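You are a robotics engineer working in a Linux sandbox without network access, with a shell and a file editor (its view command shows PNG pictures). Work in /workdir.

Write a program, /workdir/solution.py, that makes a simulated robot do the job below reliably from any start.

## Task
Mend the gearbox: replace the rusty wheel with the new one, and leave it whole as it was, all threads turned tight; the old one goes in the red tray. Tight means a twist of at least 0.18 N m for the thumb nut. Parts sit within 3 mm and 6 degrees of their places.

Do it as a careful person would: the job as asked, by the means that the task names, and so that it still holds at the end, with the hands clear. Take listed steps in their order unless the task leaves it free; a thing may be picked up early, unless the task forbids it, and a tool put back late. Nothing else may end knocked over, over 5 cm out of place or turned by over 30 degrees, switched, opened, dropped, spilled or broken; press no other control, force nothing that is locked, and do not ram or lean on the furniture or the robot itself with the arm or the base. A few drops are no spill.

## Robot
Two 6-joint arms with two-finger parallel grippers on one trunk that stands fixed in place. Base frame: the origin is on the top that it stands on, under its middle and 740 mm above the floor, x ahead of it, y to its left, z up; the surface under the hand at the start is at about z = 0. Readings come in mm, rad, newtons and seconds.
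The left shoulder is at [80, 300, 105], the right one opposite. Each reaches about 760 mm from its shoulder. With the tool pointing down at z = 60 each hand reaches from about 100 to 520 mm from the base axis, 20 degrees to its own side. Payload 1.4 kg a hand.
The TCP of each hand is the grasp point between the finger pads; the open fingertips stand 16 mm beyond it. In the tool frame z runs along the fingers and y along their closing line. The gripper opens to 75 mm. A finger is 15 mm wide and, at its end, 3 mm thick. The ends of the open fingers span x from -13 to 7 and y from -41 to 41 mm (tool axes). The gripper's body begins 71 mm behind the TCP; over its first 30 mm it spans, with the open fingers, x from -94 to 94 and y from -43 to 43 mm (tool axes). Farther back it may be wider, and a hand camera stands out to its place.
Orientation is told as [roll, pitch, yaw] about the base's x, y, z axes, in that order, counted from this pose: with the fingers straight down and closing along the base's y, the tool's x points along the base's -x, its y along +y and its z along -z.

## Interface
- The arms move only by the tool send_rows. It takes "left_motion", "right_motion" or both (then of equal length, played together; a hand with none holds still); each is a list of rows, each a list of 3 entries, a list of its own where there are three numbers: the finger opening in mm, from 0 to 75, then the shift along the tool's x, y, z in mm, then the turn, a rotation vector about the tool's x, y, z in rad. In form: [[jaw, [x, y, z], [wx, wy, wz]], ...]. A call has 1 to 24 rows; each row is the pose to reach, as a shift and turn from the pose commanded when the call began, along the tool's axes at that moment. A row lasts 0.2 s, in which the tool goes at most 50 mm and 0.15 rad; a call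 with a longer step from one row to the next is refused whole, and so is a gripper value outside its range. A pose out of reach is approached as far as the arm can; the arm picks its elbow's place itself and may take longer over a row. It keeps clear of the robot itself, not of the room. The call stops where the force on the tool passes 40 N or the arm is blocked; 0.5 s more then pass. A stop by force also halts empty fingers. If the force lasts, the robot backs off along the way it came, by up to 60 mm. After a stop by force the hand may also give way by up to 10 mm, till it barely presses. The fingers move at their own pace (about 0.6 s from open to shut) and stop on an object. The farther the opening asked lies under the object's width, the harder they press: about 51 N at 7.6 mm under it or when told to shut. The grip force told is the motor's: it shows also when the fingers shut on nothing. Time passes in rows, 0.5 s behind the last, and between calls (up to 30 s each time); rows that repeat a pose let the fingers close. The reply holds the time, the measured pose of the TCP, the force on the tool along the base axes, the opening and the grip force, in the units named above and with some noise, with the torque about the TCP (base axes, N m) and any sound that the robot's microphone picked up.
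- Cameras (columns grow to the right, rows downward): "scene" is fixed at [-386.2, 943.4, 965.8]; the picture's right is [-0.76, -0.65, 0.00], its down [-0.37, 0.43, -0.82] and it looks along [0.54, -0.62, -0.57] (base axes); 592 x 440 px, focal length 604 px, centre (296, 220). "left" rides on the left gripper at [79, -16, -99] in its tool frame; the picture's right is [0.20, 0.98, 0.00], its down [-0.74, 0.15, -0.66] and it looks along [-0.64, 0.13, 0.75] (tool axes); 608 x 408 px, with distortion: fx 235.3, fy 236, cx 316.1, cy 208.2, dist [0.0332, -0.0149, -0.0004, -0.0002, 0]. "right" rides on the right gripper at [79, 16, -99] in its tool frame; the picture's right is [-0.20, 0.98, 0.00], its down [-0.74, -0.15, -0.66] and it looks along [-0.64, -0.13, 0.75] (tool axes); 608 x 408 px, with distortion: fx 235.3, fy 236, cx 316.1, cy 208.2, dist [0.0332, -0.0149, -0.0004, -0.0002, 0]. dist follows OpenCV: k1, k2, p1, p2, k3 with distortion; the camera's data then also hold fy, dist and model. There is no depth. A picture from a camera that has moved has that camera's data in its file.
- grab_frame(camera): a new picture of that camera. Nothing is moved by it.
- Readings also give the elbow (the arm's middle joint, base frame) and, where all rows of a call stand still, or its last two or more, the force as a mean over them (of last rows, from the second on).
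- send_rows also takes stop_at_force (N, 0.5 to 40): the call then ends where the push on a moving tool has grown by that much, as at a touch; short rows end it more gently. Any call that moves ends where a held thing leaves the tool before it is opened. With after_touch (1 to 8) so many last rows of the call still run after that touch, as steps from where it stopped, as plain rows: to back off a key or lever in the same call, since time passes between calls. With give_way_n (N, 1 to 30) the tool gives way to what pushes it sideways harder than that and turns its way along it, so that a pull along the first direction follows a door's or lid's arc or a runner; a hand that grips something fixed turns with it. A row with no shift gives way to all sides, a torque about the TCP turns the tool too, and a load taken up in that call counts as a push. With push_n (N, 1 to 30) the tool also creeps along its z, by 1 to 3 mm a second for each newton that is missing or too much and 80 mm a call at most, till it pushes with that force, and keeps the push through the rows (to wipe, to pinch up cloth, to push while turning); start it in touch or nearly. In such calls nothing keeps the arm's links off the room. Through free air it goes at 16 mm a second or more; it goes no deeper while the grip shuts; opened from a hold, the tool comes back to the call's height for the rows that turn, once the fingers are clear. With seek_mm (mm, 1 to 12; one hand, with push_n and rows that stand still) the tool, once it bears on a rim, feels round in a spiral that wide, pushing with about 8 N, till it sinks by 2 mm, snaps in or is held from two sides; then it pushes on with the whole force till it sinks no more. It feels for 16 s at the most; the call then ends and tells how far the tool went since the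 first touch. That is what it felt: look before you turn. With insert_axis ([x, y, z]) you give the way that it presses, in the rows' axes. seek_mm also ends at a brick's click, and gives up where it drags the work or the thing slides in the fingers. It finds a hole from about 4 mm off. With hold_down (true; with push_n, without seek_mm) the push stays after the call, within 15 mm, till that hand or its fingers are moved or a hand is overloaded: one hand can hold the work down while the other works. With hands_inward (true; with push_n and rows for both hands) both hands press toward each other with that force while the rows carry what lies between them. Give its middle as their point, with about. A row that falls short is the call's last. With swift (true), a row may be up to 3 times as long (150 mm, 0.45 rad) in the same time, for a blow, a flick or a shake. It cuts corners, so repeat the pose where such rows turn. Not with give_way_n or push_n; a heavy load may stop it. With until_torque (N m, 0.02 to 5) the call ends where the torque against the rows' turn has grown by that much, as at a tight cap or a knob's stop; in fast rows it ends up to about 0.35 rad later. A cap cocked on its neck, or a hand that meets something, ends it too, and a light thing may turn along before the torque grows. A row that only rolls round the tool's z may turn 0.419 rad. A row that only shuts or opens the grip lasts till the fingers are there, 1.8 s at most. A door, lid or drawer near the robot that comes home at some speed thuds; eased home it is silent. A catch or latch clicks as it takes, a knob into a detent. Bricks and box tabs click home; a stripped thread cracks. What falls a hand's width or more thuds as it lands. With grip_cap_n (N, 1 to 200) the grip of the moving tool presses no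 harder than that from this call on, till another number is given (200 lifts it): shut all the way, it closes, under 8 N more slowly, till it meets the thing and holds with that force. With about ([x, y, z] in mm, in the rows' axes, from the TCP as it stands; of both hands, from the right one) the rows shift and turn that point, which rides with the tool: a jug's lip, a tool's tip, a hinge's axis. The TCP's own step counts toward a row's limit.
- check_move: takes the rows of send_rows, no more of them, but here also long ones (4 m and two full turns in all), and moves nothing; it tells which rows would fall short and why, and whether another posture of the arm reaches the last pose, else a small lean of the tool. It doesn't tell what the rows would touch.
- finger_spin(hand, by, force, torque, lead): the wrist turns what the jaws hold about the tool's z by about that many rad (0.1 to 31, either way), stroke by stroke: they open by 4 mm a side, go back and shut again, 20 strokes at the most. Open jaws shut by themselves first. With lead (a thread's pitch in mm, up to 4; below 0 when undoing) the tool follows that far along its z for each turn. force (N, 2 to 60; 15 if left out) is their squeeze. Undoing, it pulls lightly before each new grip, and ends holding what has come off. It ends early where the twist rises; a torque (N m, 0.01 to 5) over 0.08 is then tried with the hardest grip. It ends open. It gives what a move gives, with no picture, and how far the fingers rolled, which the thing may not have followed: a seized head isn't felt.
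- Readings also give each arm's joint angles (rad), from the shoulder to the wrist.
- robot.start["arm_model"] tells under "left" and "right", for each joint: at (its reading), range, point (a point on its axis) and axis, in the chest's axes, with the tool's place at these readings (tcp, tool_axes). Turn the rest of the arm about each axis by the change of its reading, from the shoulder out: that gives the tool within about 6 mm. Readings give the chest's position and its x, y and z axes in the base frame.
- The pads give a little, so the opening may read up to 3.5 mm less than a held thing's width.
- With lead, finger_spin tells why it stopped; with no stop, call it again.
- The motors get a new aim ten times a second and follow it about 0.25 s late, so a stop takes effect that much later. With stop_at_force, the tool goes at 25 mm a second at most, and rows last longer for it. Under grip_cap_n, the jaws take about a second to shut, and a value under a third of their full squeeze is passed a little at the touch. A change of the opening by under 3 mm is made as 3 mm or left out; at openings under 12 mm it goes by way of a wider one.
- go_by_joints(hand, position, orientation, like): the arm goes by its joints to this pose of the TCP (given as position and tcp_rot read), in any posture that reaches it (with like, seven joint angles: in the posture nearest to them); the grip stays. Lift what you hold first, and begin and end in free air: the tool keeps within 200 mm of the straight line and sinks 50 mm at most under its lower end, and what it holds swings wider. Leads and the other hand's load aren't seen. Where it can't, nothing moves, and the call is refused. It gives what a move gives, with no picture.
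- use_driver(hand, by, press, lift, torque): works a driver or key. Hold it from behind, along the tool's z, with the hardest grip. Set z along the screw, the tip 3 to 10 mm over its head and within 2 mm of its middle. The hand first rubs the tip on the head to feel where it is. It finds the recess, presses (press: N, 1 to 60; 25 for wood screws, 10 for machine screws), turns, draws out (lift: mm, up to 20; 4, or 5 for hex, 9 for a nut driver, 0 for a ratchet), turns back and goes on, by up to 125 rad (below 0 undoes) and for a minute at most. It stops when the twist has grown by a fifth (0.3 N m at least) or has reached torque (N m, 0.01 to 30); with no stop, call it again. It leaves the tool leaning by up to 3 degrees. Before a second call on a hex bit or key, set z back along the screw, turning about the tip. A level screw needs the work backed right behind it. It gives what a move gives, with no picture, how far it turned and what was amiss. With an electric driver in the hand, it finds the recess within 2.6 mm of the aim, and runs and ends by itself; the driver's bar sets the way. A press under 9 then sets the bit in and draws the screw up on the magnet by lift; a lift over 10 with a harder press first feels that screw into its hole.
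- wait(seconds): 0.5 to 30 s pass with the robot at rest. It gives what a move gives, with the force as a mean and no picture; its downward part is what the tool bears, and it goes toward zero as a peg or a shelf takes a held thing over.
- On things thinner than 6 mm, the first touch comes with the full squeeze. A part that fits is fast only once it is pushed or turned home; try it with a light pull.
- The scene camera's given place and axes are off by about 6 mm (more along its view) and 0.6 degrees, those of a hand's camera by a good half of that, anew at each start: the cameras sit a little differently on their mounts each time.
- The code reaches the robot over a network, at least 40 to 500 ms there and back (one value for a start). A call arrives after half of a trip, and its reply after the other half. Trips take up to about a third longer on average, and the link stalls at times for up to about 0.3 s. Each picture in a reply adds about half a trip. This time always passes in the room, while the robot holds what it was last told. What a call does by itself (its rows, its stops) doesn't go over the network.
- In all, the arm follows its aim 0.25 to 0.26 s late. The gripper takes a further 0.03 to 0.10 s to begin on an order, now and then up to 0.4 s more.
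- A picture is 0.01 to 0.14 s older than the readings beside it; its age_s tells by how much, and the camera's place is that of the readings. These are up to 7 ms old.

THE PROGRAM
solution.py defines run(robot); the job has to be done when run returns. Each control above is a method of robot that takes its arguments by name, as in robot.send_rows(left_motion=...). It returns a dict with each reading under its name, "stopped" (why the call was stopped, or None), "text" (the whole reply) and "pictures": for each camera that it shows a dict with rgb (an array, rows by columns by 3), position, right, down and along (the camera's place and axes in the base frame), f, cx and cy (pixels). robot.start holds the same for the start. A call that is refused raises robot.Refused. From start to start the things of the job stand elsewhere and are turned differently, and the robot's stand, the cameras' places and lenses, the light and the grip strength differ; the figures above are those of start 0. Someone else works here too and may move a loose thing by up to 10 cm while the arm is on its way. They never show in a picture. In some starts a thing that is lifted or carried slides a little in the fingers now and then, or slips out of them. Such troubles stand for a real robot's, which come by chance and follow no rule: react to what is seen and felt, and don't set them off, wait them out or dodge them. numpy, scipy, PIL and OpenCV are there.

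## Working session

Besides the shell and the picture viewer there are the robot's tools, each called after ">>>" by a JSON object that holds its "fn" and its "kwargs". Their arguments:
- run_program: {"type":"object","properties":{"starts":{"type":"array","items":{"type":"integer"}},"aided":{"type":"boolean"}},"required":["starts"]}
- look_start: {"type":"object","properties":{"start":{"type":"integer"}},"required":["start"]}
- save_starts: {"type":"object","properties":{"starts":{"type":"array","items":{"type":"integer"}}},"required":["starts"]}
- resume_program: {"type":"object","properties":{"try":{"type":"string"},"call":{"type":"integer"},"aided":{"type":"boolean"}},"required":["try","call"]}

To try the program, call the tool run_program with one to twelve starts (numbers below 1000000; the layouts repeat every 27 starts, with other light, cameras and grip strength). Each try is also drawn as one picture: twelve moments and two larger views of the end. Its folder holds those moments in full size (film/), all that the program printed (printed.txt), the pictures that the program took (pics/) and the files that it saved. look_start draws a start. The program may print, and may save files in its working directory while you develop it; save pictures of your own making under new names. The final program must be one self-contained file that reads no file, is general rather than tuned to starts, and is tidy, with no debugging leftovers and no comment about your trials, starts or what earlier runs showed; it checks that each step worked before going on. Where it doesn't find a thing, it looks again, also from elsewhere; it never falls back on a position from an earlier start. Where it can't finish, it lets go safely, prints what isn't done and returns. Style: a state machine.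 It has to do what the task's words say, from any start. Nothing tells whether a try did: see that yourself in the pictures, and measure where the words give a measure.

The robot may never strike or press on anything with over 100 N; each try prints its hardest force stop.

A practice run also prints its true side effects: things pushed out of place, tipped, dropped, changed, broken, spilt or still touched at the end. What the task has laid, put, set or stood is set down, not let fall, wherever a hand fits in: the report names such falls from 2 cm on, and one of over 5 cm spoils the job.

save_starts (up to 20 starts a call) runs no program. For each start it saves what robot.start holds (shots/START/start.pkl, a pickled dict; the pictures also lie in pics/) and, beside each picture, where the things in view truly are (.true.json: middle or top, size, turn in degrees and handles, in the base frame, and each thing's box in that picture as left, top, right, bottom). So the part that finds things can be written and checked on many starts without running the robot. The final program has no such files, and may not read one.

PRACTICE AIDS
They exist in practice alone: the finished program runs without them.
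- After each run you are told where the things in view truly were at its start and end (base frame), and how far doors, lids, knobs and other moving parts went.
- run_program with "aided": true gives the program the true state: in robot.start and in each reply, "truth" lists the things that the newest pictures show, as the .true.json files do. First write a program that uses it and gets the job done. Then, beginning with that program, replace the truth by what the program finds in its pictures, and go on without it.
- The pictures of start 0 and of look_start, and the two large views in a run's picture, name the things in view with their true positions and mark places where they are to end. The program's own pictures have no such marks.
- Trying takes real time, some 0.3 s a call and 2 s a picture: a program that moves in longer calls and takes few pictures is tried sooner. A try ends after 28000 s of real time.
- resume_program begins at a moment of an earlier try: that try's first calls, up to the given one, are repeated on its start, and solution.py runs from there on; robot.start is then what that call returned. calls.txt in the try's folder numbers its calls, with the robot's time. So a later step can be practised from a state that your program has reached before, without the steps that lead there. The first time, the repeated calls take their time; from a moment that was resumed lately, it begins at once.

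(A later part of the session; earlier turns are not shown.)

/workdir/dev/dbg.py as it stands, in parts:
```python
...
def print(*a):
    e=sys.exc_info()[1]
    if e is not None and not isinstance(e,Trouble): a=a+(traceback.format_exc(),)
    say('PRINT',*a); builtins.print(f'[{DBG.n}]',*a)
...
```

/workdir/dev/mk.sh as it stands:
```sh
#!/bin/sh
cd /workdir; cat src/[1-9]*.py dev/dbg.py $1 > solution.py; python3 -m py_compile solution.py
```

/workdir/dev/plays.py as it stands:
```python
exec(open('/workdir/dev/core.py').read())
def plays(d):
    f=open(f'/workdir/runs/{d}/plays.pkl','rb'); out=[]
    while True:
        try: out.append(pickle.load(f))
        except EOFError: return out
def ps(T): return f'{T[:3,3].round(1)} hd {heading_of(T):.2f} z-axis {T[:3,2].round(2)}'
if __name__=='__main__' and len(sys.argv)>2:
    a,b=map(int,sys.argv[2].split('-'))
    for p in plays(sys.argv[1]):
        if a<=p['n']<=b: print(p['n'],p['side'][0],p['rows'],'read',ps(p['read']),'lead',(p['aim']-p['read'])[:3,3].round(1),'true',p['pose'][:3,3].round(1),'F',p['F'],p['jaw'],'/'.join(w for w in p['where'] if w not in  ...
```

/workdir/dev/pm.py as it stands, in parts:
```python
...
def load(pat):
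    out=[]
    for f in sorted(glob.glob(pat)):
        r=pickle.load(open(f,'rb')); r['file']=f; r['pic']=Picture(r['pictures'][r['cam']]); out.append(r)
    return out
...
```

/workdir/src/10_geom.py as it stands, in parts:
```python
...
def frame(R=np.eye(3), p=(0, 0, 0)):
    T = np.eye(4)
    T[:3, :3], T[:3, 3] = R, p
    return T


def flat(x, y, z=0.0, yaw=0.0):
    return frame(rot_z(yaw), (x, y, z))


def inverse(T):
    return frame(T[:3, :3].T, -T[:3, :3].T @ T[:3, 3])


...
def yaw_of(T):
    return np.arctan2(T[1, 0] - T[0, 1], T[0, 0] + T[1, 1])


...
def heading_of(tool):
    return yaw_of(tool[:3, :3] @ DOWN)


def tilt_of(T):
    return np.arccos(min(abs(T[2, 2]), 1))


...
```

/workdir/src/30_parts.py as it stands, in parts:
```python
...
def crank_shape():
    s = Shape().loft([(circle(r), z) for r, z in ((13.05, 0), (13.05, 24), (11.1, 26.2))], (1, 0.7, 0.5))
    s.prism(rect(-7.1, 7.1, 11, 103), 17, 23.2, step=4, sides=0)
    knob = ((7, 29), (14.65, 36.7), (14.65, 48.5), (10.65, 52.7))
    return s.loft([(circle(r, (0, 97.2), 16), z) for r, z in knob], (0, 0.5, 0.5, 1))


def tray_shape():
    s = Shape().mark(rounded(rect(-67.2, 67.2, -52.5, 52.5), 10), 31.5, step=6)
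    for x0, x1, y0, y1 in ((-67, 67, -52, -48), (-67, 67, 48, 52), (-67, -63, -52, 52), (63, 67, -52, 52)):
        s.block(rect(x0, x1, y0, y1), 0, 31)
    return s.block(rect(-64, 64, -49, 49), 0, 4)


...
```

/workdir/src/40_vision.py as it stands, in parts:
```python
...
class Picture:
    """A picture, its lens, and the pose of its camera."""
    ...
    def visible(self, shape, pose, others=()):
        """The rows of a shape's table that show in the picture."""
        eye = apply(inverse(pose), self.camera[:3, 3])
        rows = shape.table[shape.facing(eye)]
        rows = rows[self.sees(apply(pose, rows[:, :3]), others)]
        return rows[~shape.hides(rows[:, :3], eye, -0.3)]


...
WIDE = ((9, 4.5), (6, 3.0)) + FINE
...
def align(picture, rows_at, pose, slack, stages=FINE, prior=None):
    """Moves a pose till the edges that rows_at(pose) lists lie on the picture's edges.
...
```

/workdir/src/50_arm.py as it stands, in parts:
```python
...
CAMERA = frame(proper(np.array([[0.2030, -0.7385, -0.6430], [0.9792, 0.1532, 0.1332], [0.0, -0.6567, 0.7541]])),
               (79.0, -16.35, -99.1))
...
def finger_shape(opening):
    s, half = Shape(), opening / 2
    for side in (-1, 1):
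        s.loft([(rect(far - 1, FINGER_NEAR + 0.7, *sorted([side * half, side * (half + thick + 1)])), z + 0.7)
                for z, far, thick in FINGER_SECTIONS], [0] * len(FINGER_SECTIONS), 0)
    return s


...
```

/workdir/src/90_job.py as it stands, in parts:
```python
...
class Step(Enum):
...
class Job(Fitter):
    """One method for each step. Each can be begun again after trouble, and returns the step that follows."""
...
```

View /tmp/m138.png

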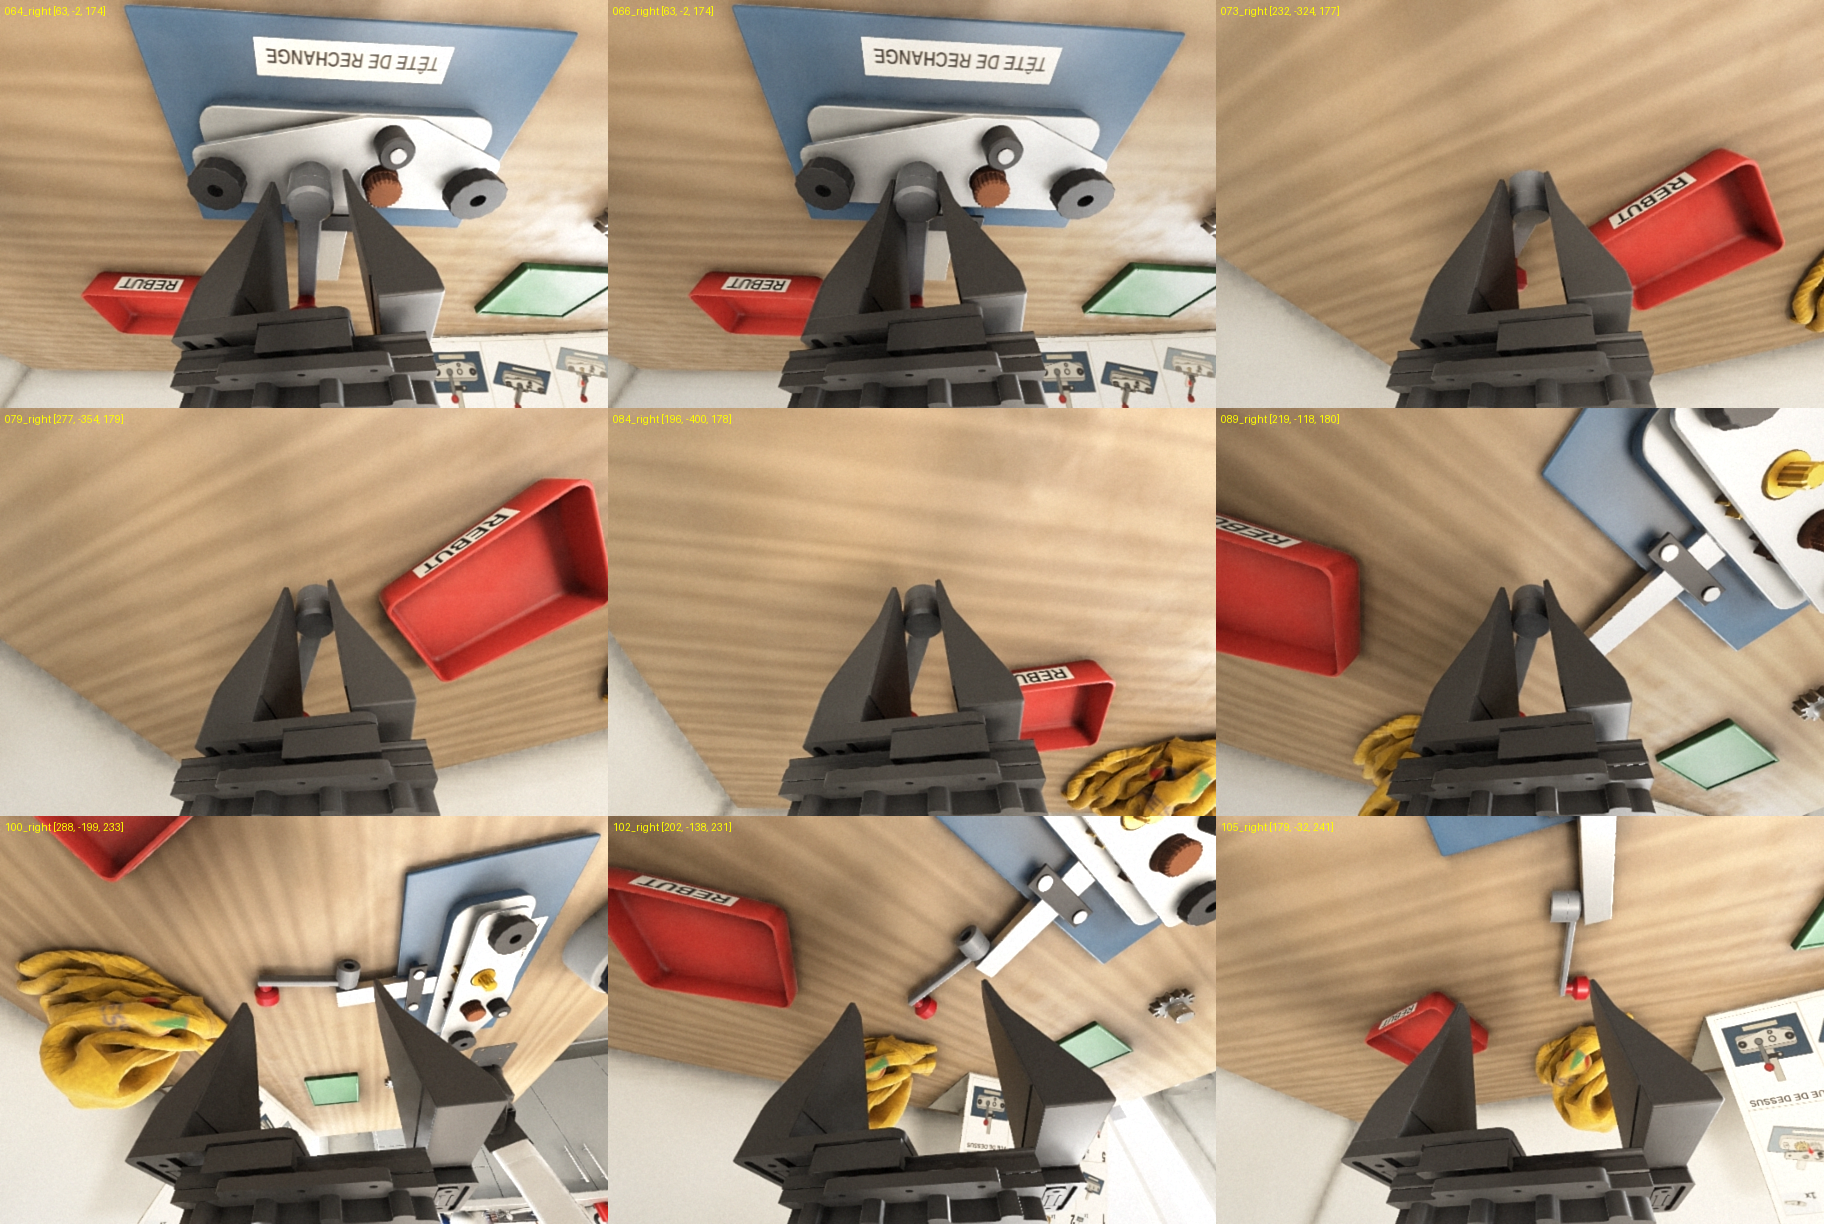

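```bash
cd /workdir && cat dev/survey_only.py; cat > dev/crank_only.py <<'E'

def _stop(self): return Step.DONE
Job.nuts_off=_stop
E
sh dev/mk.sh dev/crank_only.py; cat src/60_cell.py
```

```text
Job.crank_off=lambda self: Step.DONE
# ---------------------------------------------------------------- what the robot knows

ALL_ROUND = np.arange(0, 2 * np.pi - 0.01, np.pi / 12)


class Part:
    """A loose thing. It is mounted on the gearbox, held in a hand or lying about, and may be lost."""

    def __init__(self, name, shape, hues, period, seat=None, entry=0.0, pinches=(), width=0.0,
                 headings=ALL_ROUND, rest=np.eye(4)):
        self.name, self.shape, self.hues = name, shape, hues
        self.period = period                    # the least turn after which it looks the same
        self.seat, self.entry = seat, entry     # its place in the gearbox, and the height where it meets its pin
        self.pinches = np.array(pinches, float)  # points on the axes of its round pieces; the first is the one to hold
        self.width, self.headings = width, headings
        self.rest = rest                        # how it lies on a table
        self.mounted = seat                     # its pose in the gearbox's frame
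        self.lying, self.lost = None, False     # its pose in the base frame; if lost, the last one known
        self.fallen = False                     # it may lie any way up, and on other things
        self.hand = self.held = None

    @property
    def jaw(self):
        return self.width + (9 if self.fallen else 14)

    def place(self, mounted=None, lying=None, hand=None, held=None):
        if self.hand:
            self.hand.load = None
        self.mounted, self.lying, self.lost = mounted, lying, False
        self.hand, self.held = hand, held
        if hand:
            hand.load = self

    def lose(self, near=None):
        self.place(lying=near)
        self.lost = True

    def grip(self, heading, lean, piece=0):
        """A tool's pose in the part's frame."""
        return pointing(self.pinches[piece], heading, lean) @ flat(0, 0, -PAD)

    def stance(self, grip):
        """How it meets a table in this grip: as nearly at rest as it can with hand and wrist clear of the table."""
        T, hand = self.rest, apply(grip, hand_points(self.jaw))
        while (down := (T @ grip)[:3, 2])[2] > (-0.85 if apply(T, hand)[:, 2].min() < 0 else -0.55):
            T = turned(T, 0.03 * unit(np.cross(down, -UP)), T[:3, 3])
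            T = raised(T, -apply(T, self.shape.skin)[:, 2].min())
        return T

    def askew(self, pose):
        """The angle by which a pose is tipped from lying at rest."""
        return np.arccos(np.clip(pose[2, :3] @ self.rest[2, :3], -1, 1))

    def alike(self, pose):
        return [pose @ flat(0, 0, 0, yaw) for yaw in np.arange(0, 2 * np.pi - 0.01, self.period)]


class Table:
    """Where the table was bare when it was last seen."""
    STEP, CORNER, CELLS = 5.0, np.array([0.0, -600.0]), (101, 241)

    def __init__(self):
        self.points = lattice(*map(np.arange, self.CELLS), [0]).reshape(*self.CELLS, 3) * self.STEP + [*self.CORNER, 0]
        self.bare, self.ever = np.zeros((2, *self.CELLS), np.uint8)

    def cells(self, points):
        return ((points[..., :2] - self.CORNER) / self.STEP).round().astype(np.int32).clip(0, np.array(self.CELLS) - 1)

    def learn(self, picture, known):
        """Wood shows that a place is bare. Other colours speak against it only from above, and not in glare."""
        eye, uv, hidden = picture.camera[:3, 3], picture.project(self.points), picture.covered(known)
        slant = np.where(picture.holds(uv), norm(self.points - eye) / eye[2], np.inf)
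        warm, _, bright = picture.tint
        smooth = cv2.dilate(cv2.morphologyEx(bright, cv2.MORPH_GRADIENT, np.ones((7, 7))), np.ones((5, 5))) < 0.16
        pale = smooth & (bright > -0.25) & (picture.hue("grey") > 0.3)
        wood = np.maximum(cv2.medianBlur(picture.hue("wood").astype(np.float32), 5), pale & (warm > 0.06))
        unclear = np.maximum(cv2.dilate(hidden, np.ones((13, 13))), pale)
        self.bare[(slant < 2.3) & (picture.sample(uv, wood - hidden) > 0.5)] = 1
        self.bare[(slant < 1.5) & (picture.sample(uv, wood + unclear) < 0.5)] = 0
        self.ever |= cv2.dilate(self.bare, np.ones((3, 3)))

    def was_bare(self, points):
        return self.ever[tuple(self.cells(points).T)] > 0

    def gauge(self, patches):
        """A function that tells how far points are from these patches and from all that is not known to be bare."""
        free = cv2.medianBlur(self.bare, 3)
        for points in patches:
            cv2.fillConvexPoly(free, cv2.convexHull(self.cells(points)[:, ::-1].astype(np.int32)), 0)
        distance = self.STEP * cv2.distanceTransform(np.pad(free, 1), cv2.DIST_L2, 5)[1:-1, 1:-1]
        return lambda points: distance[tuple(np.moveaxis(self.cells(points), -1, 0))]


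def moved_rows(rows, T):
    return np.c_[apply(T, rows[:, :3]), rows[:, 3:6] @ T[:3, :3].T, rows[:, 6:]]


def best_fit(fits):
    return max(fits, key=lambda fit: fit[1])


class Cell:
    """The hands, the gearbox and the loose things, and how pictures bring them up to date."""

    def __init__(self, robot):
        self.link, self.table = Link(robot), Table()
        self.hands = [Hand(self.link, side) for side in ("right", "left")]
        self.housing, self.pole, self.box = housing_shape(), pole_shape(), None
        # Kalman filter: the gearbox's x, y and yaw, then the joint offsets of both arms
        self.state, self.spread = np.zeros(15), np.eye(15) * 0.04 ** 2

        wheel, nut, grey = wheel_shape(), nut_shape(), ("grey",)
        along_arm = np.add.outer([-np.pi / 2, np.pi / 2], [0, -0.25, 0.25]).ravel()
        past_hub = np.radians([90, 240, 255, 270, 285, 300])
        self.crank = Part("crank", crank_shape(), ("grey", "red"), 2 * np.pi, flat(SHAFT, 0, 49), 63.5,
                          [(0, 0, 12.5), (0, 97.2, 42.6)], 26, along_arm, frame(rodrigues([-0.187, 0, 0]), (0, 0, 2.4)))
        self.nuts = [Part("thumb nut", nut, ("dark",), TOOTH, flat(x, 0, 46.2), 58, [(0, 0, 11.5)], 29) for x in STUDS]
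        self.cover = Part("cover", cover_shape(), grey, 2 * np.pi, flat(0, 0, 42), 60, [(*KNOB, 15.5)], 17.5, past_hub)
        self.old, self.new = [Part(name, wheel, hues, TOOTH, flat(AXLE, 0, 28), 43, [(0, 0, 23.5), (0, 0, 27)], 21)
                              for name, hues in (("rusty wheel", ("rust",)), ("new wheel", grey))]
        self.brass = Part("brass wheel", brass_shape(), (), TOOTH, flat(SHAFT, 0, 28, TOOTH / 2))
        self.tray = Part("red tray", tray_shape(), ("red",), np.pi)
        self.parts = [self.crank, *self.nuts, self.cover, self.old, self.new, self.brass, self.tray]
        self.new.lose()
        self.tray.lose()

    def pose_of(self, part):
        if part.hand:
            return part.hand.pose() @ part.held
        return part.lying if part.mounted is None else self.box @ part.mounted

    def carried(self):
        return [(hand.load.shape, self.pose_of(hand.load)) for hand in self.hands if hand.load]

    def things(self, but=None):
        """Shape and pose of all that is known to stand on the table."""
        if self.box is None:
            return []
        standing = [p for p in self.parts if p is not but and not p.hand and not p.lost]
        return [(self.housing, self.box), (self.pole, np.eye(4))] + [(p.shape, self.pose_of(p)) for p in standing]

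    def clearance(self, points, but=None):
        least = 100.0
        for shape, pose in self.things(but):
            local = apply(inverse(pose), points)
            near = local[((local > shape.skin.min(0) - 40) & (local < shape.skin.max(0) + 40)).all(1)]
            if len(near):
                least = min(least, shape.distance(near).min())
        return least

    def look(self, hand):
        picture = hand.look()
        hand.check_load()
        if hand.load:
            self.watch_load(hand.load, picture)
        if hand.calibrated:
            self.table.learn(picture, self.carried() + self.things())
        return picture

    def fit_held(self, part, picture, near, doubt=0.5):
        """How a part sits in the fingers, near a pose or a little slid or tipped, and the share of edges found."""
        tool = part.hand.pose()

        def fit(slid, tipped):
            held = raised(near, slid)
            slack = [doubt, 0.5, 3 if slid or tipped else doubt, 0.005, 0.1 if tipped else 0.006, 0.04]
            T, share = align(picture, lambda T: moved_rows(picture.visible(part.shape, T @ held), held), tool, slack,
                             WIDE if tipped else FINE)
            return inverse(tool) @ T @ held, share - 0.03 * bool(slid) - 0.06 * tipped

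        return best_fit([(near, 0.25), *(fit(slid, tipped) for slid in (0, 3, 6, 9, 12) for tipped in (False, True))])

    def watch_load(self, part, picture):
        """Follows a held part. One that has swung far down between the pads has to be stood up anew."""
        before = part.held
        held, share = self.fit_held(part, picture, before)
        if share < 0.4:
            lever, down = apply(before, part.shape.middle) - PAD * UP, -part.hand.pose()[2, :3]
            hang = wrap(np.arctan2(down[0], down[2]) - np.arctan2(lever[0], lever[2]))
            swings = [turned(before, [0, tip, 0], PAD * UP) for tip in np.linspace(0, hang, 13)[1:]]
            swung = best_fit(self.fit_held(part, picture, swing) for swing in swings)[0]
            held = best_fit([(held, share + 0.07), self.fit_held(part, picture, swung)])[0]
        part.held = held
        if abs(gap(before, held)[4]) > 0.25:
            part.fallen = True
            raise Trouble(f"the {part.name} has swung round in the fingers")

    # -------- the gearbox

    def box_rows(self, picture, box):
        pieces = [(self.housing, np.eye(4))] + [(p.shape, p.mounted) for p in self.parts if p.mounted is not None]
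        placed, carried = [(shape, box @ at) for shape, at in pieces], self.carried()
        return np.vstack([moved_rows(picture.visible(*placed[i], carried + placed[:i] + placed[i + 1:]), at)
                          for i, (_, at) in enumerate(pieces)])

    def find_box(self, picture):
        """The gearbox's pose and the share of edges found. Its two ends look much alike, so both ways are tried."""
        def fit(guess, stages):
            pose, share = align(picture, lambda box: self.box_rows(picture, box), guess, [15] * 3 + [0.1] * 3, stages)
            return pose, share - 0.12 * (self.box is not None and pose[:2, 0] @ self.box[:2, 0] < 0)

        best = (None, 0) if self.box is None else fit(self.box, WIDE[1:])
        for guess in plate_guesses(picture, self.carried()) if best[1] < 0.42 else ():
            for turn in (0, np.pi):
                pose, share = fit(guess @ flat(0, 0, 0, turn), WIDE)
                best = best_fit([best, (pose, share), *([fit(pose, WIDE)] if share > 0.2 else [])])
            if best[1] > 0.42:
                break
        return best

    def sight_box(self, hand, picture=None):
        """Sets the hand's pose by the gearbox in a new picture, and returns that. None if too little of it shows."""
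        picture = picture or self.look(hand)
        seen, share = self.find_box(picture)
        edges = share * self.box_rows(picture, seen)[:, 13].sum() if share > 0.38 else 0
        if edges < 100 or not self.reckon(hand, inverse(seen) @ hand.pose(), plain=edges > 180):
            return None
        hand.place_camera(picture)
        return picture

    def reckon(self, hand, relative, plain):
        """Brings in a sighting of the tool's pose in the gearbox's frame. False if it can't be true.

        Only a plain view may tell that the gearbox stands elsewhere than was thought.
        """
        q, own = hand.read_joints(), 3 + 6 * self.hands.index(hand) + np.arange(6)

        def update(state, spread):
            now = state
            for _ in range(3):
                tool, J = hand.chain.solve(q + now[own])
                box = flat(now[0], now[1], 0, now[2])
                H = np.zeros((6, 15))
                H[:, own], H[0, 0], H[1, 1], H[:, 2] = J, -1, -1, -np.r_[np.cross(UP, tool[:3, 3] - box[:3, 3]), UP]
                miss = gap(tool, box @ relative) + H @ (now - state)
                S = H @ spread @ H.T + np.diag([1.0] * 3 + [0.006 ** 2] * 3) + J @ J.T * 0.004 ** 2
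                gain = np.linalg.solve(S, H @ spread).T
                now = state + gain @ miss
            return now, spread - gain @ H @ spread, miss @ np.linalg.solve(S, miss)

        state, spread, surprise = update(self.state, self.spread + np.diag([0.05, 0.05, 1e-6] + [1e-7] * 12))
        if self.box is None or surprise > 25:
            box = hand.chain.pose(q + self.state[own]) @ inverse(relative)
            spread = self.spread.copy()
            spread[:3], spread[:, :3] = 0, 0
            state, spread, surprise = update(np.r_[box[:2, 3], yaw_of(box), self.state[3:]],
                                             spread + np.diag([1e4, 1e4, 1] + [0] * 12))
            if surprise > 60 or not plain:
                return False
        self.state, self.spread, self.box = state, spread, flat(state[0], state[1], 0, state[2])
        hand.offsets, hand.calibrated = state[own], True
        for _ in range(2):
            tool, J = hand.chain.solve(q + hand.offsets)
            hand.offsets = hand.offsets + np.linalg.solve(J, gap(tool, self.box @ relative))
        return True

    def fit_mounted(self, part, picture, guesses, slack):
        """The pose in the gearbox's frame that fits best, from any of the guesses, and the share of edges found."""
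        others = self.things(part) + self.carried()
        pose, share = best_fit(align(picture, lambda T: picture.visible(part.shape, T, others), self.box @ guess, slack)
                               for guess in guesses)
        return inverse(self.box) @ pose, share

    # -------- loose things

    def spot(self, part, picture):
        """Looks for a lying part in a picture, first where it was. How well it shows, or 0."""
        others = self.things(part) + self.carried()
        finder = Finder(picture, part.shape, part.hues, [thing for thing in others if thing[0] is not self.tray.shape])
        phases = [flat(0, 0, 0, k * TOOTH / 3) for k in ((0, 1, -1) if part in (self.old, self.new) else (0,))]

        def fit(guess):
            pose, share = best_fit(align(picture, lambda T: picture.visible(part.shape, T, others), guess @ phase,
                                         [8, 8, 4, 0.015, 0.015, 0.15], WIDE) for phase in phases)
            colour = finder.score(pose)
            return pose, (share + colour / 4) * (colour > (0.35 if share < 0.55 else 0.05) and -12 < pose[2, 3] < 25)

        pose, merit = (None, 0) if part.lost else fit(part.lying)
        if merit < 0.72:
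            yaws = np.arange(0, part.period, 0.26) if part.period > 1 else [0]
            stances = [flat(0, 0, 0, yaw) @ part.rest for yaw in yaws]
            fits = [fit(guess) for guess in finder.guesses(self.table.points, stances)]
            pose, merit = best_fit([(pose, merit + 0.07), *fits])
        if merit < 0.5:
            return 0.0
        part.place(lying=pose)
        return merit

    def look_about(self, hand):
        """A picture, whose place is set by the gearbox if that shows."""
        picture = self.look(hand)
        return self.sight_box(hand, picture) or picture

    def follow(self, part, hand):
        """Looks whether a lying part is where it was, and brings its pose up to date."""
        if not part.fallen:
            return self.spot(part, self.look(hand))
        picture, others = self.look_about(hand), self.things(part)
        part.lying, share = best_fit(align(picture, lambda T: picture.visible(part.shape, T, others), part.lying,
                                           [1.5] * 3 + [0.03] * 3, stages) for stages in (FINE, WIDE))
        return share > 0.2
```

>>> {"fn": "run_program", "kwargs": {"starts": [138], "aided": true}}

```text
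start 138: the program ran to its end; ended at 127 s after 64 calls; force stops 0; side effects: none; picture: runs/045_start138/film.png
truly, at the start (base frame, mm): gearbox housing middle [199.0, 5.0, 29.0], turned -93.0 degrees; new wheel middle [231.0, 279.0, 17.0], turned 75.0 degrees; gear cover middle [154.0, 7.0, 53.0], turned -93.0 degrees; thumb nut middle [165.0, 80.0, 55.0], turned -93.0 degrees; thumb nut middle [159.0, -68.0, 55.0], turned -93.0 degrees; crank middle [211.0, -18.0, 76.0], turned -78.0 degrees; rusty wheel middle [163.0, 28.0, 45.0], turned -93.0 degrees; scrap top [386.0, -212.0, 4.0], turned -95.0 degrees; green parts tray middle [366.0, 285.0, 6.0], turned -95.0 degrees; red tray middle [386.0, -212.0, 16.0], turned -95.0 degrees; opener leaflet middle [593.0, 373.0, 133.0], turned -84.0 degrees; yellow t-shirt middle [568.0, -33.0, 38.0], its own corners (two of the hem, then the upper outer ends) [[653.0, -44.0, 2.0], [563.0, -60.0, 2.0], [550.0, 67.0, 1.0], [625.0, -108.0, 2.0]], the middle of its top edge [479.0, 27.0, 1.0], 17% lying open
truly, at the end (base frame, mm): gearbox housing middle [199.0, 5.0, 29.0], turned -93.0 degrees; brass gear middle [161.0, -14.0, 46.0], turned -77.0 degrees; new wheel middle [231.0, 279.0, 17.0], turned 75.0 degrees; gear cover middle [154.0, 7.0, 53.0], turned -93.0 degrees; thumb nut middle [165.0, 80.0, 55.0], turned -93.0 degrees; thumb nut middle [159.0, -68.0, 55.0], turned -93.0 degrees; crank middle [347.0, -369.0, 19.0], turned -103.0 degrees; rusty wheel middle [163.0, 28.0, 45.0], turned -93.0 degrees; scrap top [386.0, -212.0, 4.0], turned -95.0 degrees; green parts tray middle [366.0, 285.0, 6.0], turned -95.0 degrees; red tray middle [386.0, -212.0, 16.0], turned -95.0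 degrees; opener leaflet middle [593.0, 373.0, 133.0], turned -84.0 degrees
[64] The gearbox is mended.
[64] END 126.4
```

```bash
cd /workdir && cat runs/044_start138/pics/073_right.json | tr -d '\n ' | cut -c1-700; echo; sed -n 44,60p runs/044_start138/calls.txt | tr '\n' ';'; echo; cat dev/core.py; sed -n '/crank_off/,$p' runs/045_start138/log.txt | cut -c1-220; cat src/40_vision.py | sed -n 1,60p
```

```text
{"position":[231.9,-323.8,177.4],"right":[0.4504,0.8911,0.055],"down":[0.7063,-0.3933,0.5887],"along":[0.5462,-0.2263,-0.8065],"f":235.3,"cx":316.1,"cy":208.2,"fy":236.0,"dist":[0.0332,-0.0149,-0.0004,-0.0002,0],"model":"radial","age_s":0.03}

44 97.9 s send_rows;45 98.9 s send_rows;46 99.9 s send_rows;47 100.8 s send_rows;48 101.8 s send_rows;49 102.0 s grab_frame;50 103.7 s send_rows;51 103.9 s grab_frame;52 106.3 s send_rows;53 107.7 s send_rows;54 113.5 s send_rows;55 114.5 s send_rows;56 114.8 s grab_frame;57 118.7 s send_rows;58 120.3 s send_rows;59 121.7 s send_rows;60 124.5 s send_rows;
import glob,pickle,sys,os
src=''.join(open(f).read() for f in sorted(glob.glob('/workdir/src/[1-9]*.py')))
exec(compile(src,'core','exec'))
np.set_printoptions(precision=2,suppress=True,linewidth=200)
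[35 78s] > crank_off
[35 78s]  < parking_spot cover right <-21.3,-25.9,23.5 y90.0 t0.0v> right = (0.90, <270.0,-435.0,0.0 y-120.0 t0.0>) 
[35 78s]  < parking_spot cover left <-21.3,-25.9,23.5 y90.0 t0.0v> left = (0.95, <255.0,465.0,0.0 y-45.0 t0.0>) 
[35 78s]  < parking_spot crank right <0.0,0.0,20.5 y104.3 t0.0v> right = (1.32, <270.0,-360.0,2.4 y-120.0 t10.7>) 
[35 78s]  < parking_spot crank left <0.0,0.0,20.5 y75.7 t0.0v> left = (0.94, <300.0,90.0,2.4 y-90.0 t10.7>) 
[35 78s]  > pick crank .
[35 78s]   < choose_grip crank . (0.00, 0.19, -0.19, 0.38, -0.38, 0.55, -0.55) = (right, <0.0,0.0,20.5 y104.3 t0.0v>) 
[38 89s]   < travel right <153.7,-20.6,114.5 y8.9 t0.0v> 40 = None r p=[154.6 -22.2 113.1] hd=0.16 tilt=0.01 lead=[-0.9  1.5  1.2] F=[0.1, -1.4, -1.0] Mz=0.0 jaw=40.0
[39 89s]   < find_box . = (<142.0,3.3,-1.1 y-93.2 t0.1>, 0.60) 
[41 93s]   < find_box . = (<155.1,-0.3,0.2 y-95.1 t0.3>, 0.61) 
[48 100s]   < find_box . = (<153.8,-1.9,0.1 y-94.7 t0.1>, 0.61) 
[48 100s]   < close_in right crank <0.0,0.0,20.5 y104.3 t0.0v> = True r p=[152.8 -21.6  69.5] hd=0.17 tilt=0.00 lead=[-0.7  1.7 -0. ] F=[-0.3, -0.4, -0.7] Mz=0.0 jaw=40.0
[49 102s]   < squeeze right crank = None r p=[153.  -21.4  69.6] hd=0.17 tilt=0.00 lead=[-0.8  1.7 -0. ] F=[0.5, -0.9, -0.3] Mz=0.01 jaw=24.8
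[50 102s]   < fit_held crank . <0.8,-0.0,20.6 y104.4 t0.2v> = (<0.7,-0.5,20.6 y104.9 t0.2v>, 0.59) 
[51 105s]   !! send_rows: heard: pop
[52 106s]   < draw_up crank 69.50 = True r p=[152.4 -21.1  92.4] hd=0.17 tilt=0.01 lead=[-0.2  1.2  3.8] F=[1.7, -0.1, -1.9] Mz=0.01 jaw=24.8 under=71.8
[52 106s]  > park crank
[52 106s]   < parking_spot crank right <-0.6,0.5,20.6 y104.9 t0.2v> right = (1.30, <270.0,-360.0,2.4 y-120.0 t10.7>) 
[54 113s]   < travel right <274.0,-361.6,74.6 y-15.1 t10.5v> = None r p=[ 272.4 -358.9   74.6] hd=-0.26 tilt=0.19 lead=[ 1.8 -2.7  0.1] F=[-1.5, 0.9, -2.0] Mz=0.0 jaw=24.8
[55 113s]   < fit_held crank . <0.7,-0.5,20.6 y104.9 t0.2v> = (<1.9,-0.6,20.4 y104.0 t4.2v>, 0.60) 
[55 113s]   < watch_load crank . = None grip at [ 0.97 -0.59  7.89] axis [-0.07  0.  ] yaw -104.0
[63 123s]   < spot crank . = 0.77 <271.1,-358.6,0.9 y-119.4 t11.3>
[63 123s]   < set_down crank <270.0,-360.0,2.4 y-120.0 t10.7> = True 
[63 123s] > withdraw
[64 126s] PRINT The gearbox is mended.
[64 126s] PRINT END 126.4
# ---------------------------------------------------------------- pictures

HUES = {   # ranges of warmth, greenness and brightness
    "wood": ((0.14, 0.6), (-0.025, 0.11), (-9, 9)),
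    "grey": ((-0.25, 0.14), (-0.07, 0.07), (-9, 9)),
    "dark": ((-0.25, 0.14), (-0.07, 0.07), (-9, 0.05)),
    "rust": ((0.45, 1.1), (-0.16, -0.015), (-9, 9)),
    "red": ((0.45, 9), (-9, -0.16), (-9, 9)),
}


class Picture:
    """A picture, its lens, and the pose of its camera."""

    def __init__(self, data):
        rgb = np.asarray(data["rgb"])
        self.height, self.width = rgb.shape[:2]
        self.focal = np.array([data["f"], data.get("fy", data["f"])], float)
        self.centre = np.array([data["cx"], data["cy"]]) - 0.5
        self.lens = np.array(data.get("dist", np.zeros(5)), float)
        self.image = cv2.GaussianBlur(rgb.astype(np.float32), (0, 0), 0.6)
        axes = np.array([data["right"], data["down"], data["along"]], float).T
        self.camera = frame(proper(axes), data["position"])
        self.free_rows = self.height
        self.own = []

    @cached_property
    def tint(self):
        """Warmth and greenness against the grey of the gripper, and brightness against the whole picture."""
        light = np.log(cv2.GaussianBlur(self.image, (0, 0), 0.8) + 6)
        red, green, blue = light.transpose(2, 0, 1)
        warm, lush, bright = red - blue, green - (red + blue) / 2, light.mean(-1)
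        gripper = np.s_[330:, 200:420]
        return (warm - np.median(warm[gripper]), lush - np.median(lush[gripper]),
                bright - np.median(bright[:self.free_rows]))

    def hue(self, *names):
        """For each pixel, from 0 to 1, how well it has one of these colours."""
        def within(limits):
            return np.prod([np.clip(0.5 + np.minimum(value - low, high - value) / soft, 0, 1)
                            for value, (low, high), soft in zip(self.tint, limits, (0.08, 0.03, 0.3))], 0)
        return np.max([within(HUES[name]) for name in names], 0)

    def covered(self, things, above=0):
        """The pixels that the hand or one of these (shape, pose) pairs may cover, with its pieces above a height."""
        mask = np.zeros((self.height, self.width), np.uint8)
        mask[self.free_rows:] = 1
        for shape, pose in [*self.own, *things]:
            for rings in shape.hulls:
                local = apply(inverse(self.camera) @ pose, np.vstack(rings))
                if local[:, 2].min() > 10 and apply(pose, rings[1])[:, 2].max() > above:
                    cv2.fillConvexPoly(mask, cv2.convexHull(self.pixels(local).clip(-3000, 3000).astype(np.int32)), 1)
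        return cv2.dilate(mask, np.ones((7, 7), np.uint8)).astype(np.float32)

    def pixels(self, points):
        """Pixels of points given in the camera's frame."""
        x = points[..., :2] / np.maximum(points[..., 2:], 1.0)
        r = np.minimum((x * x).sum(-1, keepdims=True), 3.0)
        k1, k2, p1, p2 = self.lens[:4]
        bent = x * (1 + k1 * r + k2 * r * r) + 2 * x[..., :1] * x[..., 1:] * [p1, p2] + (r + 2 * x * x) * [p2, p1]
```

```bash
cd /workdir && cat > dev/t138.py <<'E'
exec(open('/workdir/dev/core.py').read())
import json
from PIL import Image
d='runs/044_start138/pics/'
tray=tray_shape(); crank=crank_shape()
for n in '016_right 018_right 037_right 039_right 073_right 079_right 084_right 089_right 102_right 413_right'.split():
    j=json.load(open(d+n+'.json')); j['rgb']=np.array(Image.open(d+n+'.png').convert('RGB'))
    p=Picture(j); p.free_rows=292
    C=frame(np.diag([1,-1,1.]))@CAMERA@np.diag([-1,1,1,1.])
    tool=p.camera@inverse(C); p.own=[(finger_shape(25),tool)]
    res=[]
    for g in (flat(386,-212,0,np.radians(-95)),flat(428,-252,0,np.radians(-75)),flat(407,-232,0,np.radians(-85))):
        T,s=align(p,lambda T:p.visible(tray,T,[]),g,[15,15,10,.03,.03,.15],WIDE)
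        res.append((round(s,2),T[:3,3].round(),round(np.degrees(yaw_of(T)))))
    print(n,'tool',tool[:3,3].round(),'hd',round(heading_of(tool),2),'tilt',round(tilt_of(tool),2),max(res,key=lambda r:r[0]))
E
OMP_NUM_THREADS=1 python3 dev/t138.py
```

```text
016_right tool [ 336. -238.  159.] hd 0.2 tilt 0.12 (np.float64(0.49), array([ 397., -212.,  -15.]), -98)
018_right tool [ 276. -371.  161.] hd -0.35 tilt 0.1 (np.float64(0.46), array([ 397., -218.,   -3.]), -95)
037_right tool [ 320. -218.  160.] hd 0.25 tilt 0.25 (np.float64(0.53), array([ 395., -206.,  -10.]), -98)
039_right tool [ 339. -246.  157.] hd 0.75 tilt 0.25 (np.float64(0.57), array([ 401., -209.,  -14.]), -98)
073_right tool [ 299. -351.   72.] hd -0.26 tilt 0.1 (np.float64(0.29), array([ 429., -255.,    1.]), -76)
079_right tool [ 343. -381.   74.] hd -0.26 tilt 0.1 (np.float64(0.38), array([ 431., -259.,    1.]), -76)
084_right tool [ 268. -397.   73.] hd 0.25 tilt 0.08 (np.float64(0.34), array([ 427., -252.,   -0.]), -87)
089_right tool [277. -74.  74.] hd 0.79 tilt 0.1 (np.float64(0.4), array([ 403., -233.,    3.]), -82)
102_right tool [286. -82. 154.] hd 0.71 tilt 0.25 (np.float64(0.43), array([ 419., -240.,    7.]), -79)
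413_right tool [ 376. -190.   85.] hd 1.07 tilt 0.1 (np.float64(0.63), array([ 430., -245.,    6.]), -77)
```

```bash
cd /workdir && cat > dev/t138b.py <<'E'
exec(open('/workdir/dev/plays.py').read().split("if __name__")[0])
for p in plays('045_start138'):
    if 50<=p['n']<=55: print(p['n'],p['rows'],ps(p['pose']))
E
OMP_NUM_THREADS=1 python3 dev/t138b.py; python3 - <<'E'
from PIL import Image
d='/workdir/runs/044_start138/'
im=Image.new('RGB',(1600,1150))
for i,n in enumerate(['066','073','079','084']):
    im.paste(Image.open(d+f'pics/{n}_right.png').convert('RGB').crop((240,140,400,320)).resize((400,450),Image.LANCZOS),(i*400,0))
for i,n in enumerate(['02_94s','03_157s']):
    im.paste(Image.open(d+f'film/{n}.png').convert('RGB').crop((280,100,560,345)).resize((800,700),Image.LANCZOS),(i*800,450))
im.save('/tmp/a.png')
E
```

```text
51 7 [152.7 -21.7  85.8] hd 0.17 z-axis [ 0.   -0.01 -1.  ]
52 3 [152.4 -21.1  92.4] hd 0.17 z-axis [ 0.   -0.01 -1.  ]
54 25 [ 272.4 -358.9   74.6] hd -0.26 z-axis [-0.16  0.09 -0.98]
```

View /tmp/a.png

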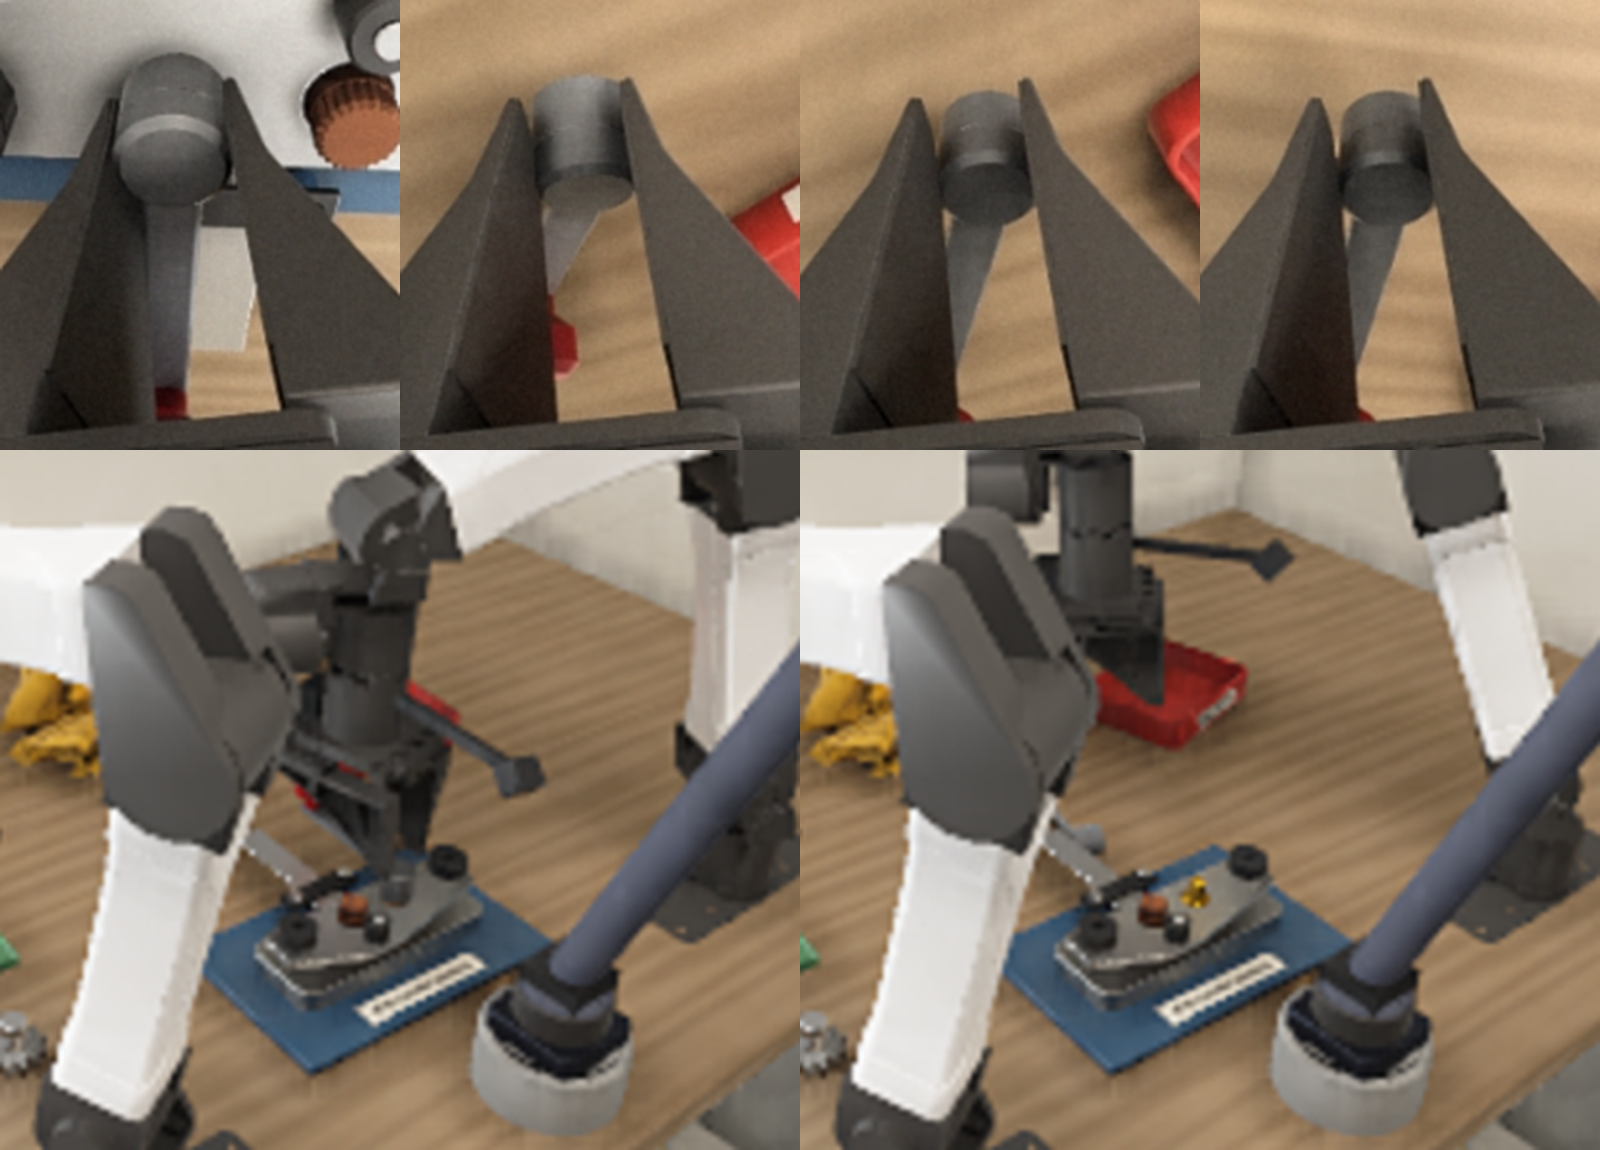

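```bash
cd /workdir && cat dev/hoptest.py | head -60; cat dev/lab.py | head -70; ls runs/045_start138
```

```text
exec(open('/workdir/dev/lab.py').read())
def state_at(d,n):
    class R: start=pickle.load(open(f'/workdir/shots/{int(d.split("start")[1])%27}/start.pkl','rb')); Refused=KeyError
    j=Job(R); p=looks(d,n)[0]; E=p.D['extra']; j.box=E['box']; j.state=E['state']
    j.hands[0].offsets,j.hands[1].offsets=j.state[3:9],j.state[9:]
    j.table.bare=np.unpackbits(E['bare'])[:101*241].reshape(101,241).copy(); j.table.ever=cv2.dilate(j.table.bare,np.ones((3,3)))
    h=j.hands[p.D['side']=='left']; h.at=p.tool; h.pose=lambda:h.at; h.adrift=False; j.link.last[h.side+'_opening']=p.D['opening']
    for q,e in zip(j.parts,E['parts']):
        q.mounted,q.lying,q.lost=e['mounted'],e['lying'],e['lost']
        if e['hand']==h.side: q.place(hand=h,held=e['held'])
    return j,h
if __name__=='__main__':
    j,h=state_at('041_start4',714); part=h.load; part.fallen=True; h.at=raised(h.at,27)
    cost,pose=j.parking_spot(part,h,inverse(part.held),h); goal=raised(pose,CRUISE)@inverse(part.held)
    print(cost,pose[:3,3],'goal',goal[:3,3],goal[:3,2],'roll',h.roll(goal),'room',h.room(goal),h.room(raised(goal,-52)),h.motors(goal)); print(h.chain.range)
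    body=np.vstack([hand_points(25),apply(part.held,part.shape.skin)])
    for T in h.way(h.pose(),goal):
        L=j.lift_clear(h,T,body); print(T[:3,3],T[:3,2],round(h.roll(T),2),round(L[2,3]),round(h.room(T),2),round(h.room(L),2),h.motors(L))
exec(open('/workdir/dev/core.py').read())
def load_look(f):
    D=pickle.load(open(f,'rb')); p=Picture(D['data']); p.rgb=np.asarray(D['data']['rgb']); p.D=D; p.n=int(f[-8:-4]); p.file=f
    if D['side']!='scene':
        p.free_rows=GRIPPER_ROW; p.camera=D['tool']@D['C']; p.own=[(finger_shape(round(D["opening"])),D['tool'])]; p.tool=D['tool']
    return p
def looks(d,*sel):
    fs=sorted(glob.glob(f'/workdir/runs/{d}/look_*.pkl'))
    if sel: fs=[f for f in fs if any((s[0]<=int(f[-8:-4])<=s[1]) if isinstance(s,tuple) else s==int(f[-8:-4]) for s in sel)]
    return [load_look(f) for f in fs]
def draw(pic,items,sc=3,box=None,gam=0.75,rad=18,label=None):
    im=(255*(pic.rgb[:,:,::-1]/255.)**gam).astype(np.uint8)
    im=cv2.resize(im,None,fx=sc,fy=sc,interpolation=cv2.INTER_CUBIC)
    for uv,col in items:
        for p in uv:
            if np.isfinite(p).all() and abs(p).max()<2000: cv2.circle(im,(int(((p[0]+.5)*sc-.5)*16),int(((p[1]+.5)*sc-.5)*16)),rad,col,-1,cv2.LINE_AA,4)
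    if box is not None:
        box=np.clip(box,0,[pic.width,pic.height]*2); im=im[int(box[1]*sc):int(box[3]*sc),int(box[0]*sc):int(box[2]*sc)].copy()
    if im.size==0: im=np.zeros((20,20,3),np.uint8)
    cv2.putText(im,label or str(getattr(pic,'n','')),(4,14),0,0.5,(0,255,255),1)
    return im
def show(pic,shape,T,sc=4,half=55,others=(),**k):
    r=pic.visible(shape,T,others); uv=pic.project(apply(T,r[:,:3])); c=uv.mean(0) if len(uv) else pic.project(T[:3,3]); h=np.broadcast_to(half,2)
    return draw(pic,[(uv,(0,255,0))],sc,np.r_[c-h,c+h].round(),**k)
def tile(ims,nc,out='/tmp/g.png'):
    H=max(i.shape[0] for i in ims); W=max(i.shape[1] for i in ims)
    ims=[np.pad(i,((0,H-i.shape[0]),(0,W-i.shape[1]),(0,0))) for i in ims]
    while len(ims)%nc: ims.append(ims[0]*0)
    cv2.imwrite(out,np.vstack([np.hstack(ims[i:i+nc]) for i in range(0,len(ims),nc)]))
def bundle(build,PAR,data,fixed=(),sched=((3,1.5),(3,1),(2,.7),(2,.6)),prior=0.3):
    """data: dicts pic,T,(others,damp,build)"""
    names=[k for k in PAR if k not in fixed]; P0=dict(PAR); PAR=dict(PAR)
    for reach,sig in sched:
        cache={}; M=[]
        for d in data:
            b=d.get('build',build)
            if b not in cache:
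                S=b(PAR); A=S.table; dP=[]
                for k in names:
                    q=dict(PAR); q[k]+=1e-3; B=b(q).table
                    dP.append((B[:,:3]-A[:,:3])*1e3 if len(B)==len(A) else A[:,:3]*0)
                S.table=np.c_[A,np.arange(len(A))]; cache[b]=(S,np.stack(dP,-1))
            S,dP=cache[b]; pic=d['pic']; rows=pic.visible(S,d['T'],d.get('others',())); seen=inverse(pic.camera)@d['T']
            uv,n=pic.outline(apply(seen,rows[:,:3]),rows[:,3:6]@seen[:3,:3].T)
            M.append((rows,dP[rows[:,14].astype(int)],uv,n)+pic.edges(uv,n,reach))
        x=np.zeros(len(names))
        for it in range(5):
            H=np.eye(len(names))*prior; b=-prior*(x+np.array([PAR[k]-P0[k] for k in names])); keep=[]; ee=[]
            for d,(rows,dP,uv,n,off,st) in zip(data,M):
                T=d['T']; pic=d['pic']; P=apply(T,rows[:,:3]+dP@x); cur=pic.project(P); res=((cur-uv)*n).sum(1)
                o,w=nearest_edges(off,st,res,sig); w=w*rows[:,13]
                g=np.stack([((pic.project(P+0.01*e)-cur)*n).sum(1)*100 for e in np.eye(3)],1); c=T[:3,3]
                Jp=np.c_[g,np.cross(P-c,g)]; Jm=np.einsum('ni,nik->nk',g@T[:3,:3],dP); r=o-res
                Hp=np.linalg.inv(Jp.T@(Jp*w[:,None])+np.diag(d.get('damp',[.01]*3+[100]*3))); Hpm=Jp.T@(Jm*w[:,None]); bp=Jp.T@(w*r)
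                H+=Jm.T@(Jm*w[:,None])-Hpm.T@Hp@Hpm; b+=Jm.T@(w*r)-Hpm.T@Hp@bp; keep.append((Hp,Hpm,bp)); ee.append(np.sqrt((w*r*r).sum()/w.sum())); d['q']=w.sum()/rows[:,13].sum()
            dx=np.linalg.solve(H,b); x+=dx
            for d,(Hp,Hpm,bp) in zip(data,keep): d['T']=nudged(d['T'],Hp@(bp-Hpm@dx))
        for k,v in zip(names,x): PAR[k]+=v
        print(reach,sig,'rms',np.mean(ee).round(3),'q',np.mean([d['q'] for d in data]).round(3))
    print({k:round(float(v),2) for k,v in PAR.items()})
    return PAR
calls.txt
film
film.png
log.txt
look_0001.pkl
look_0004.pkl
look_0006.pkl
look_0008.pkl
look_0010.pkl
look_0012.pkl
look_0014.pkl
look_0015.pkl
look_0018.pkl
look_0020.pkl
look_0022.pkl
look_0024.pkl
look_0026.pkl
look_0028.pkl
look_0030.pkl
look_0033.pkl
look_0035.pkl
look_0039.pkl
look_0041.pkl
look_0048.pkl
look_0050.pkl
look_0055.pkl
look_0063.pkl
pics
plays.pkl
printed.txt
solution.py
state_0000.pkl
state_0035.pkl
```

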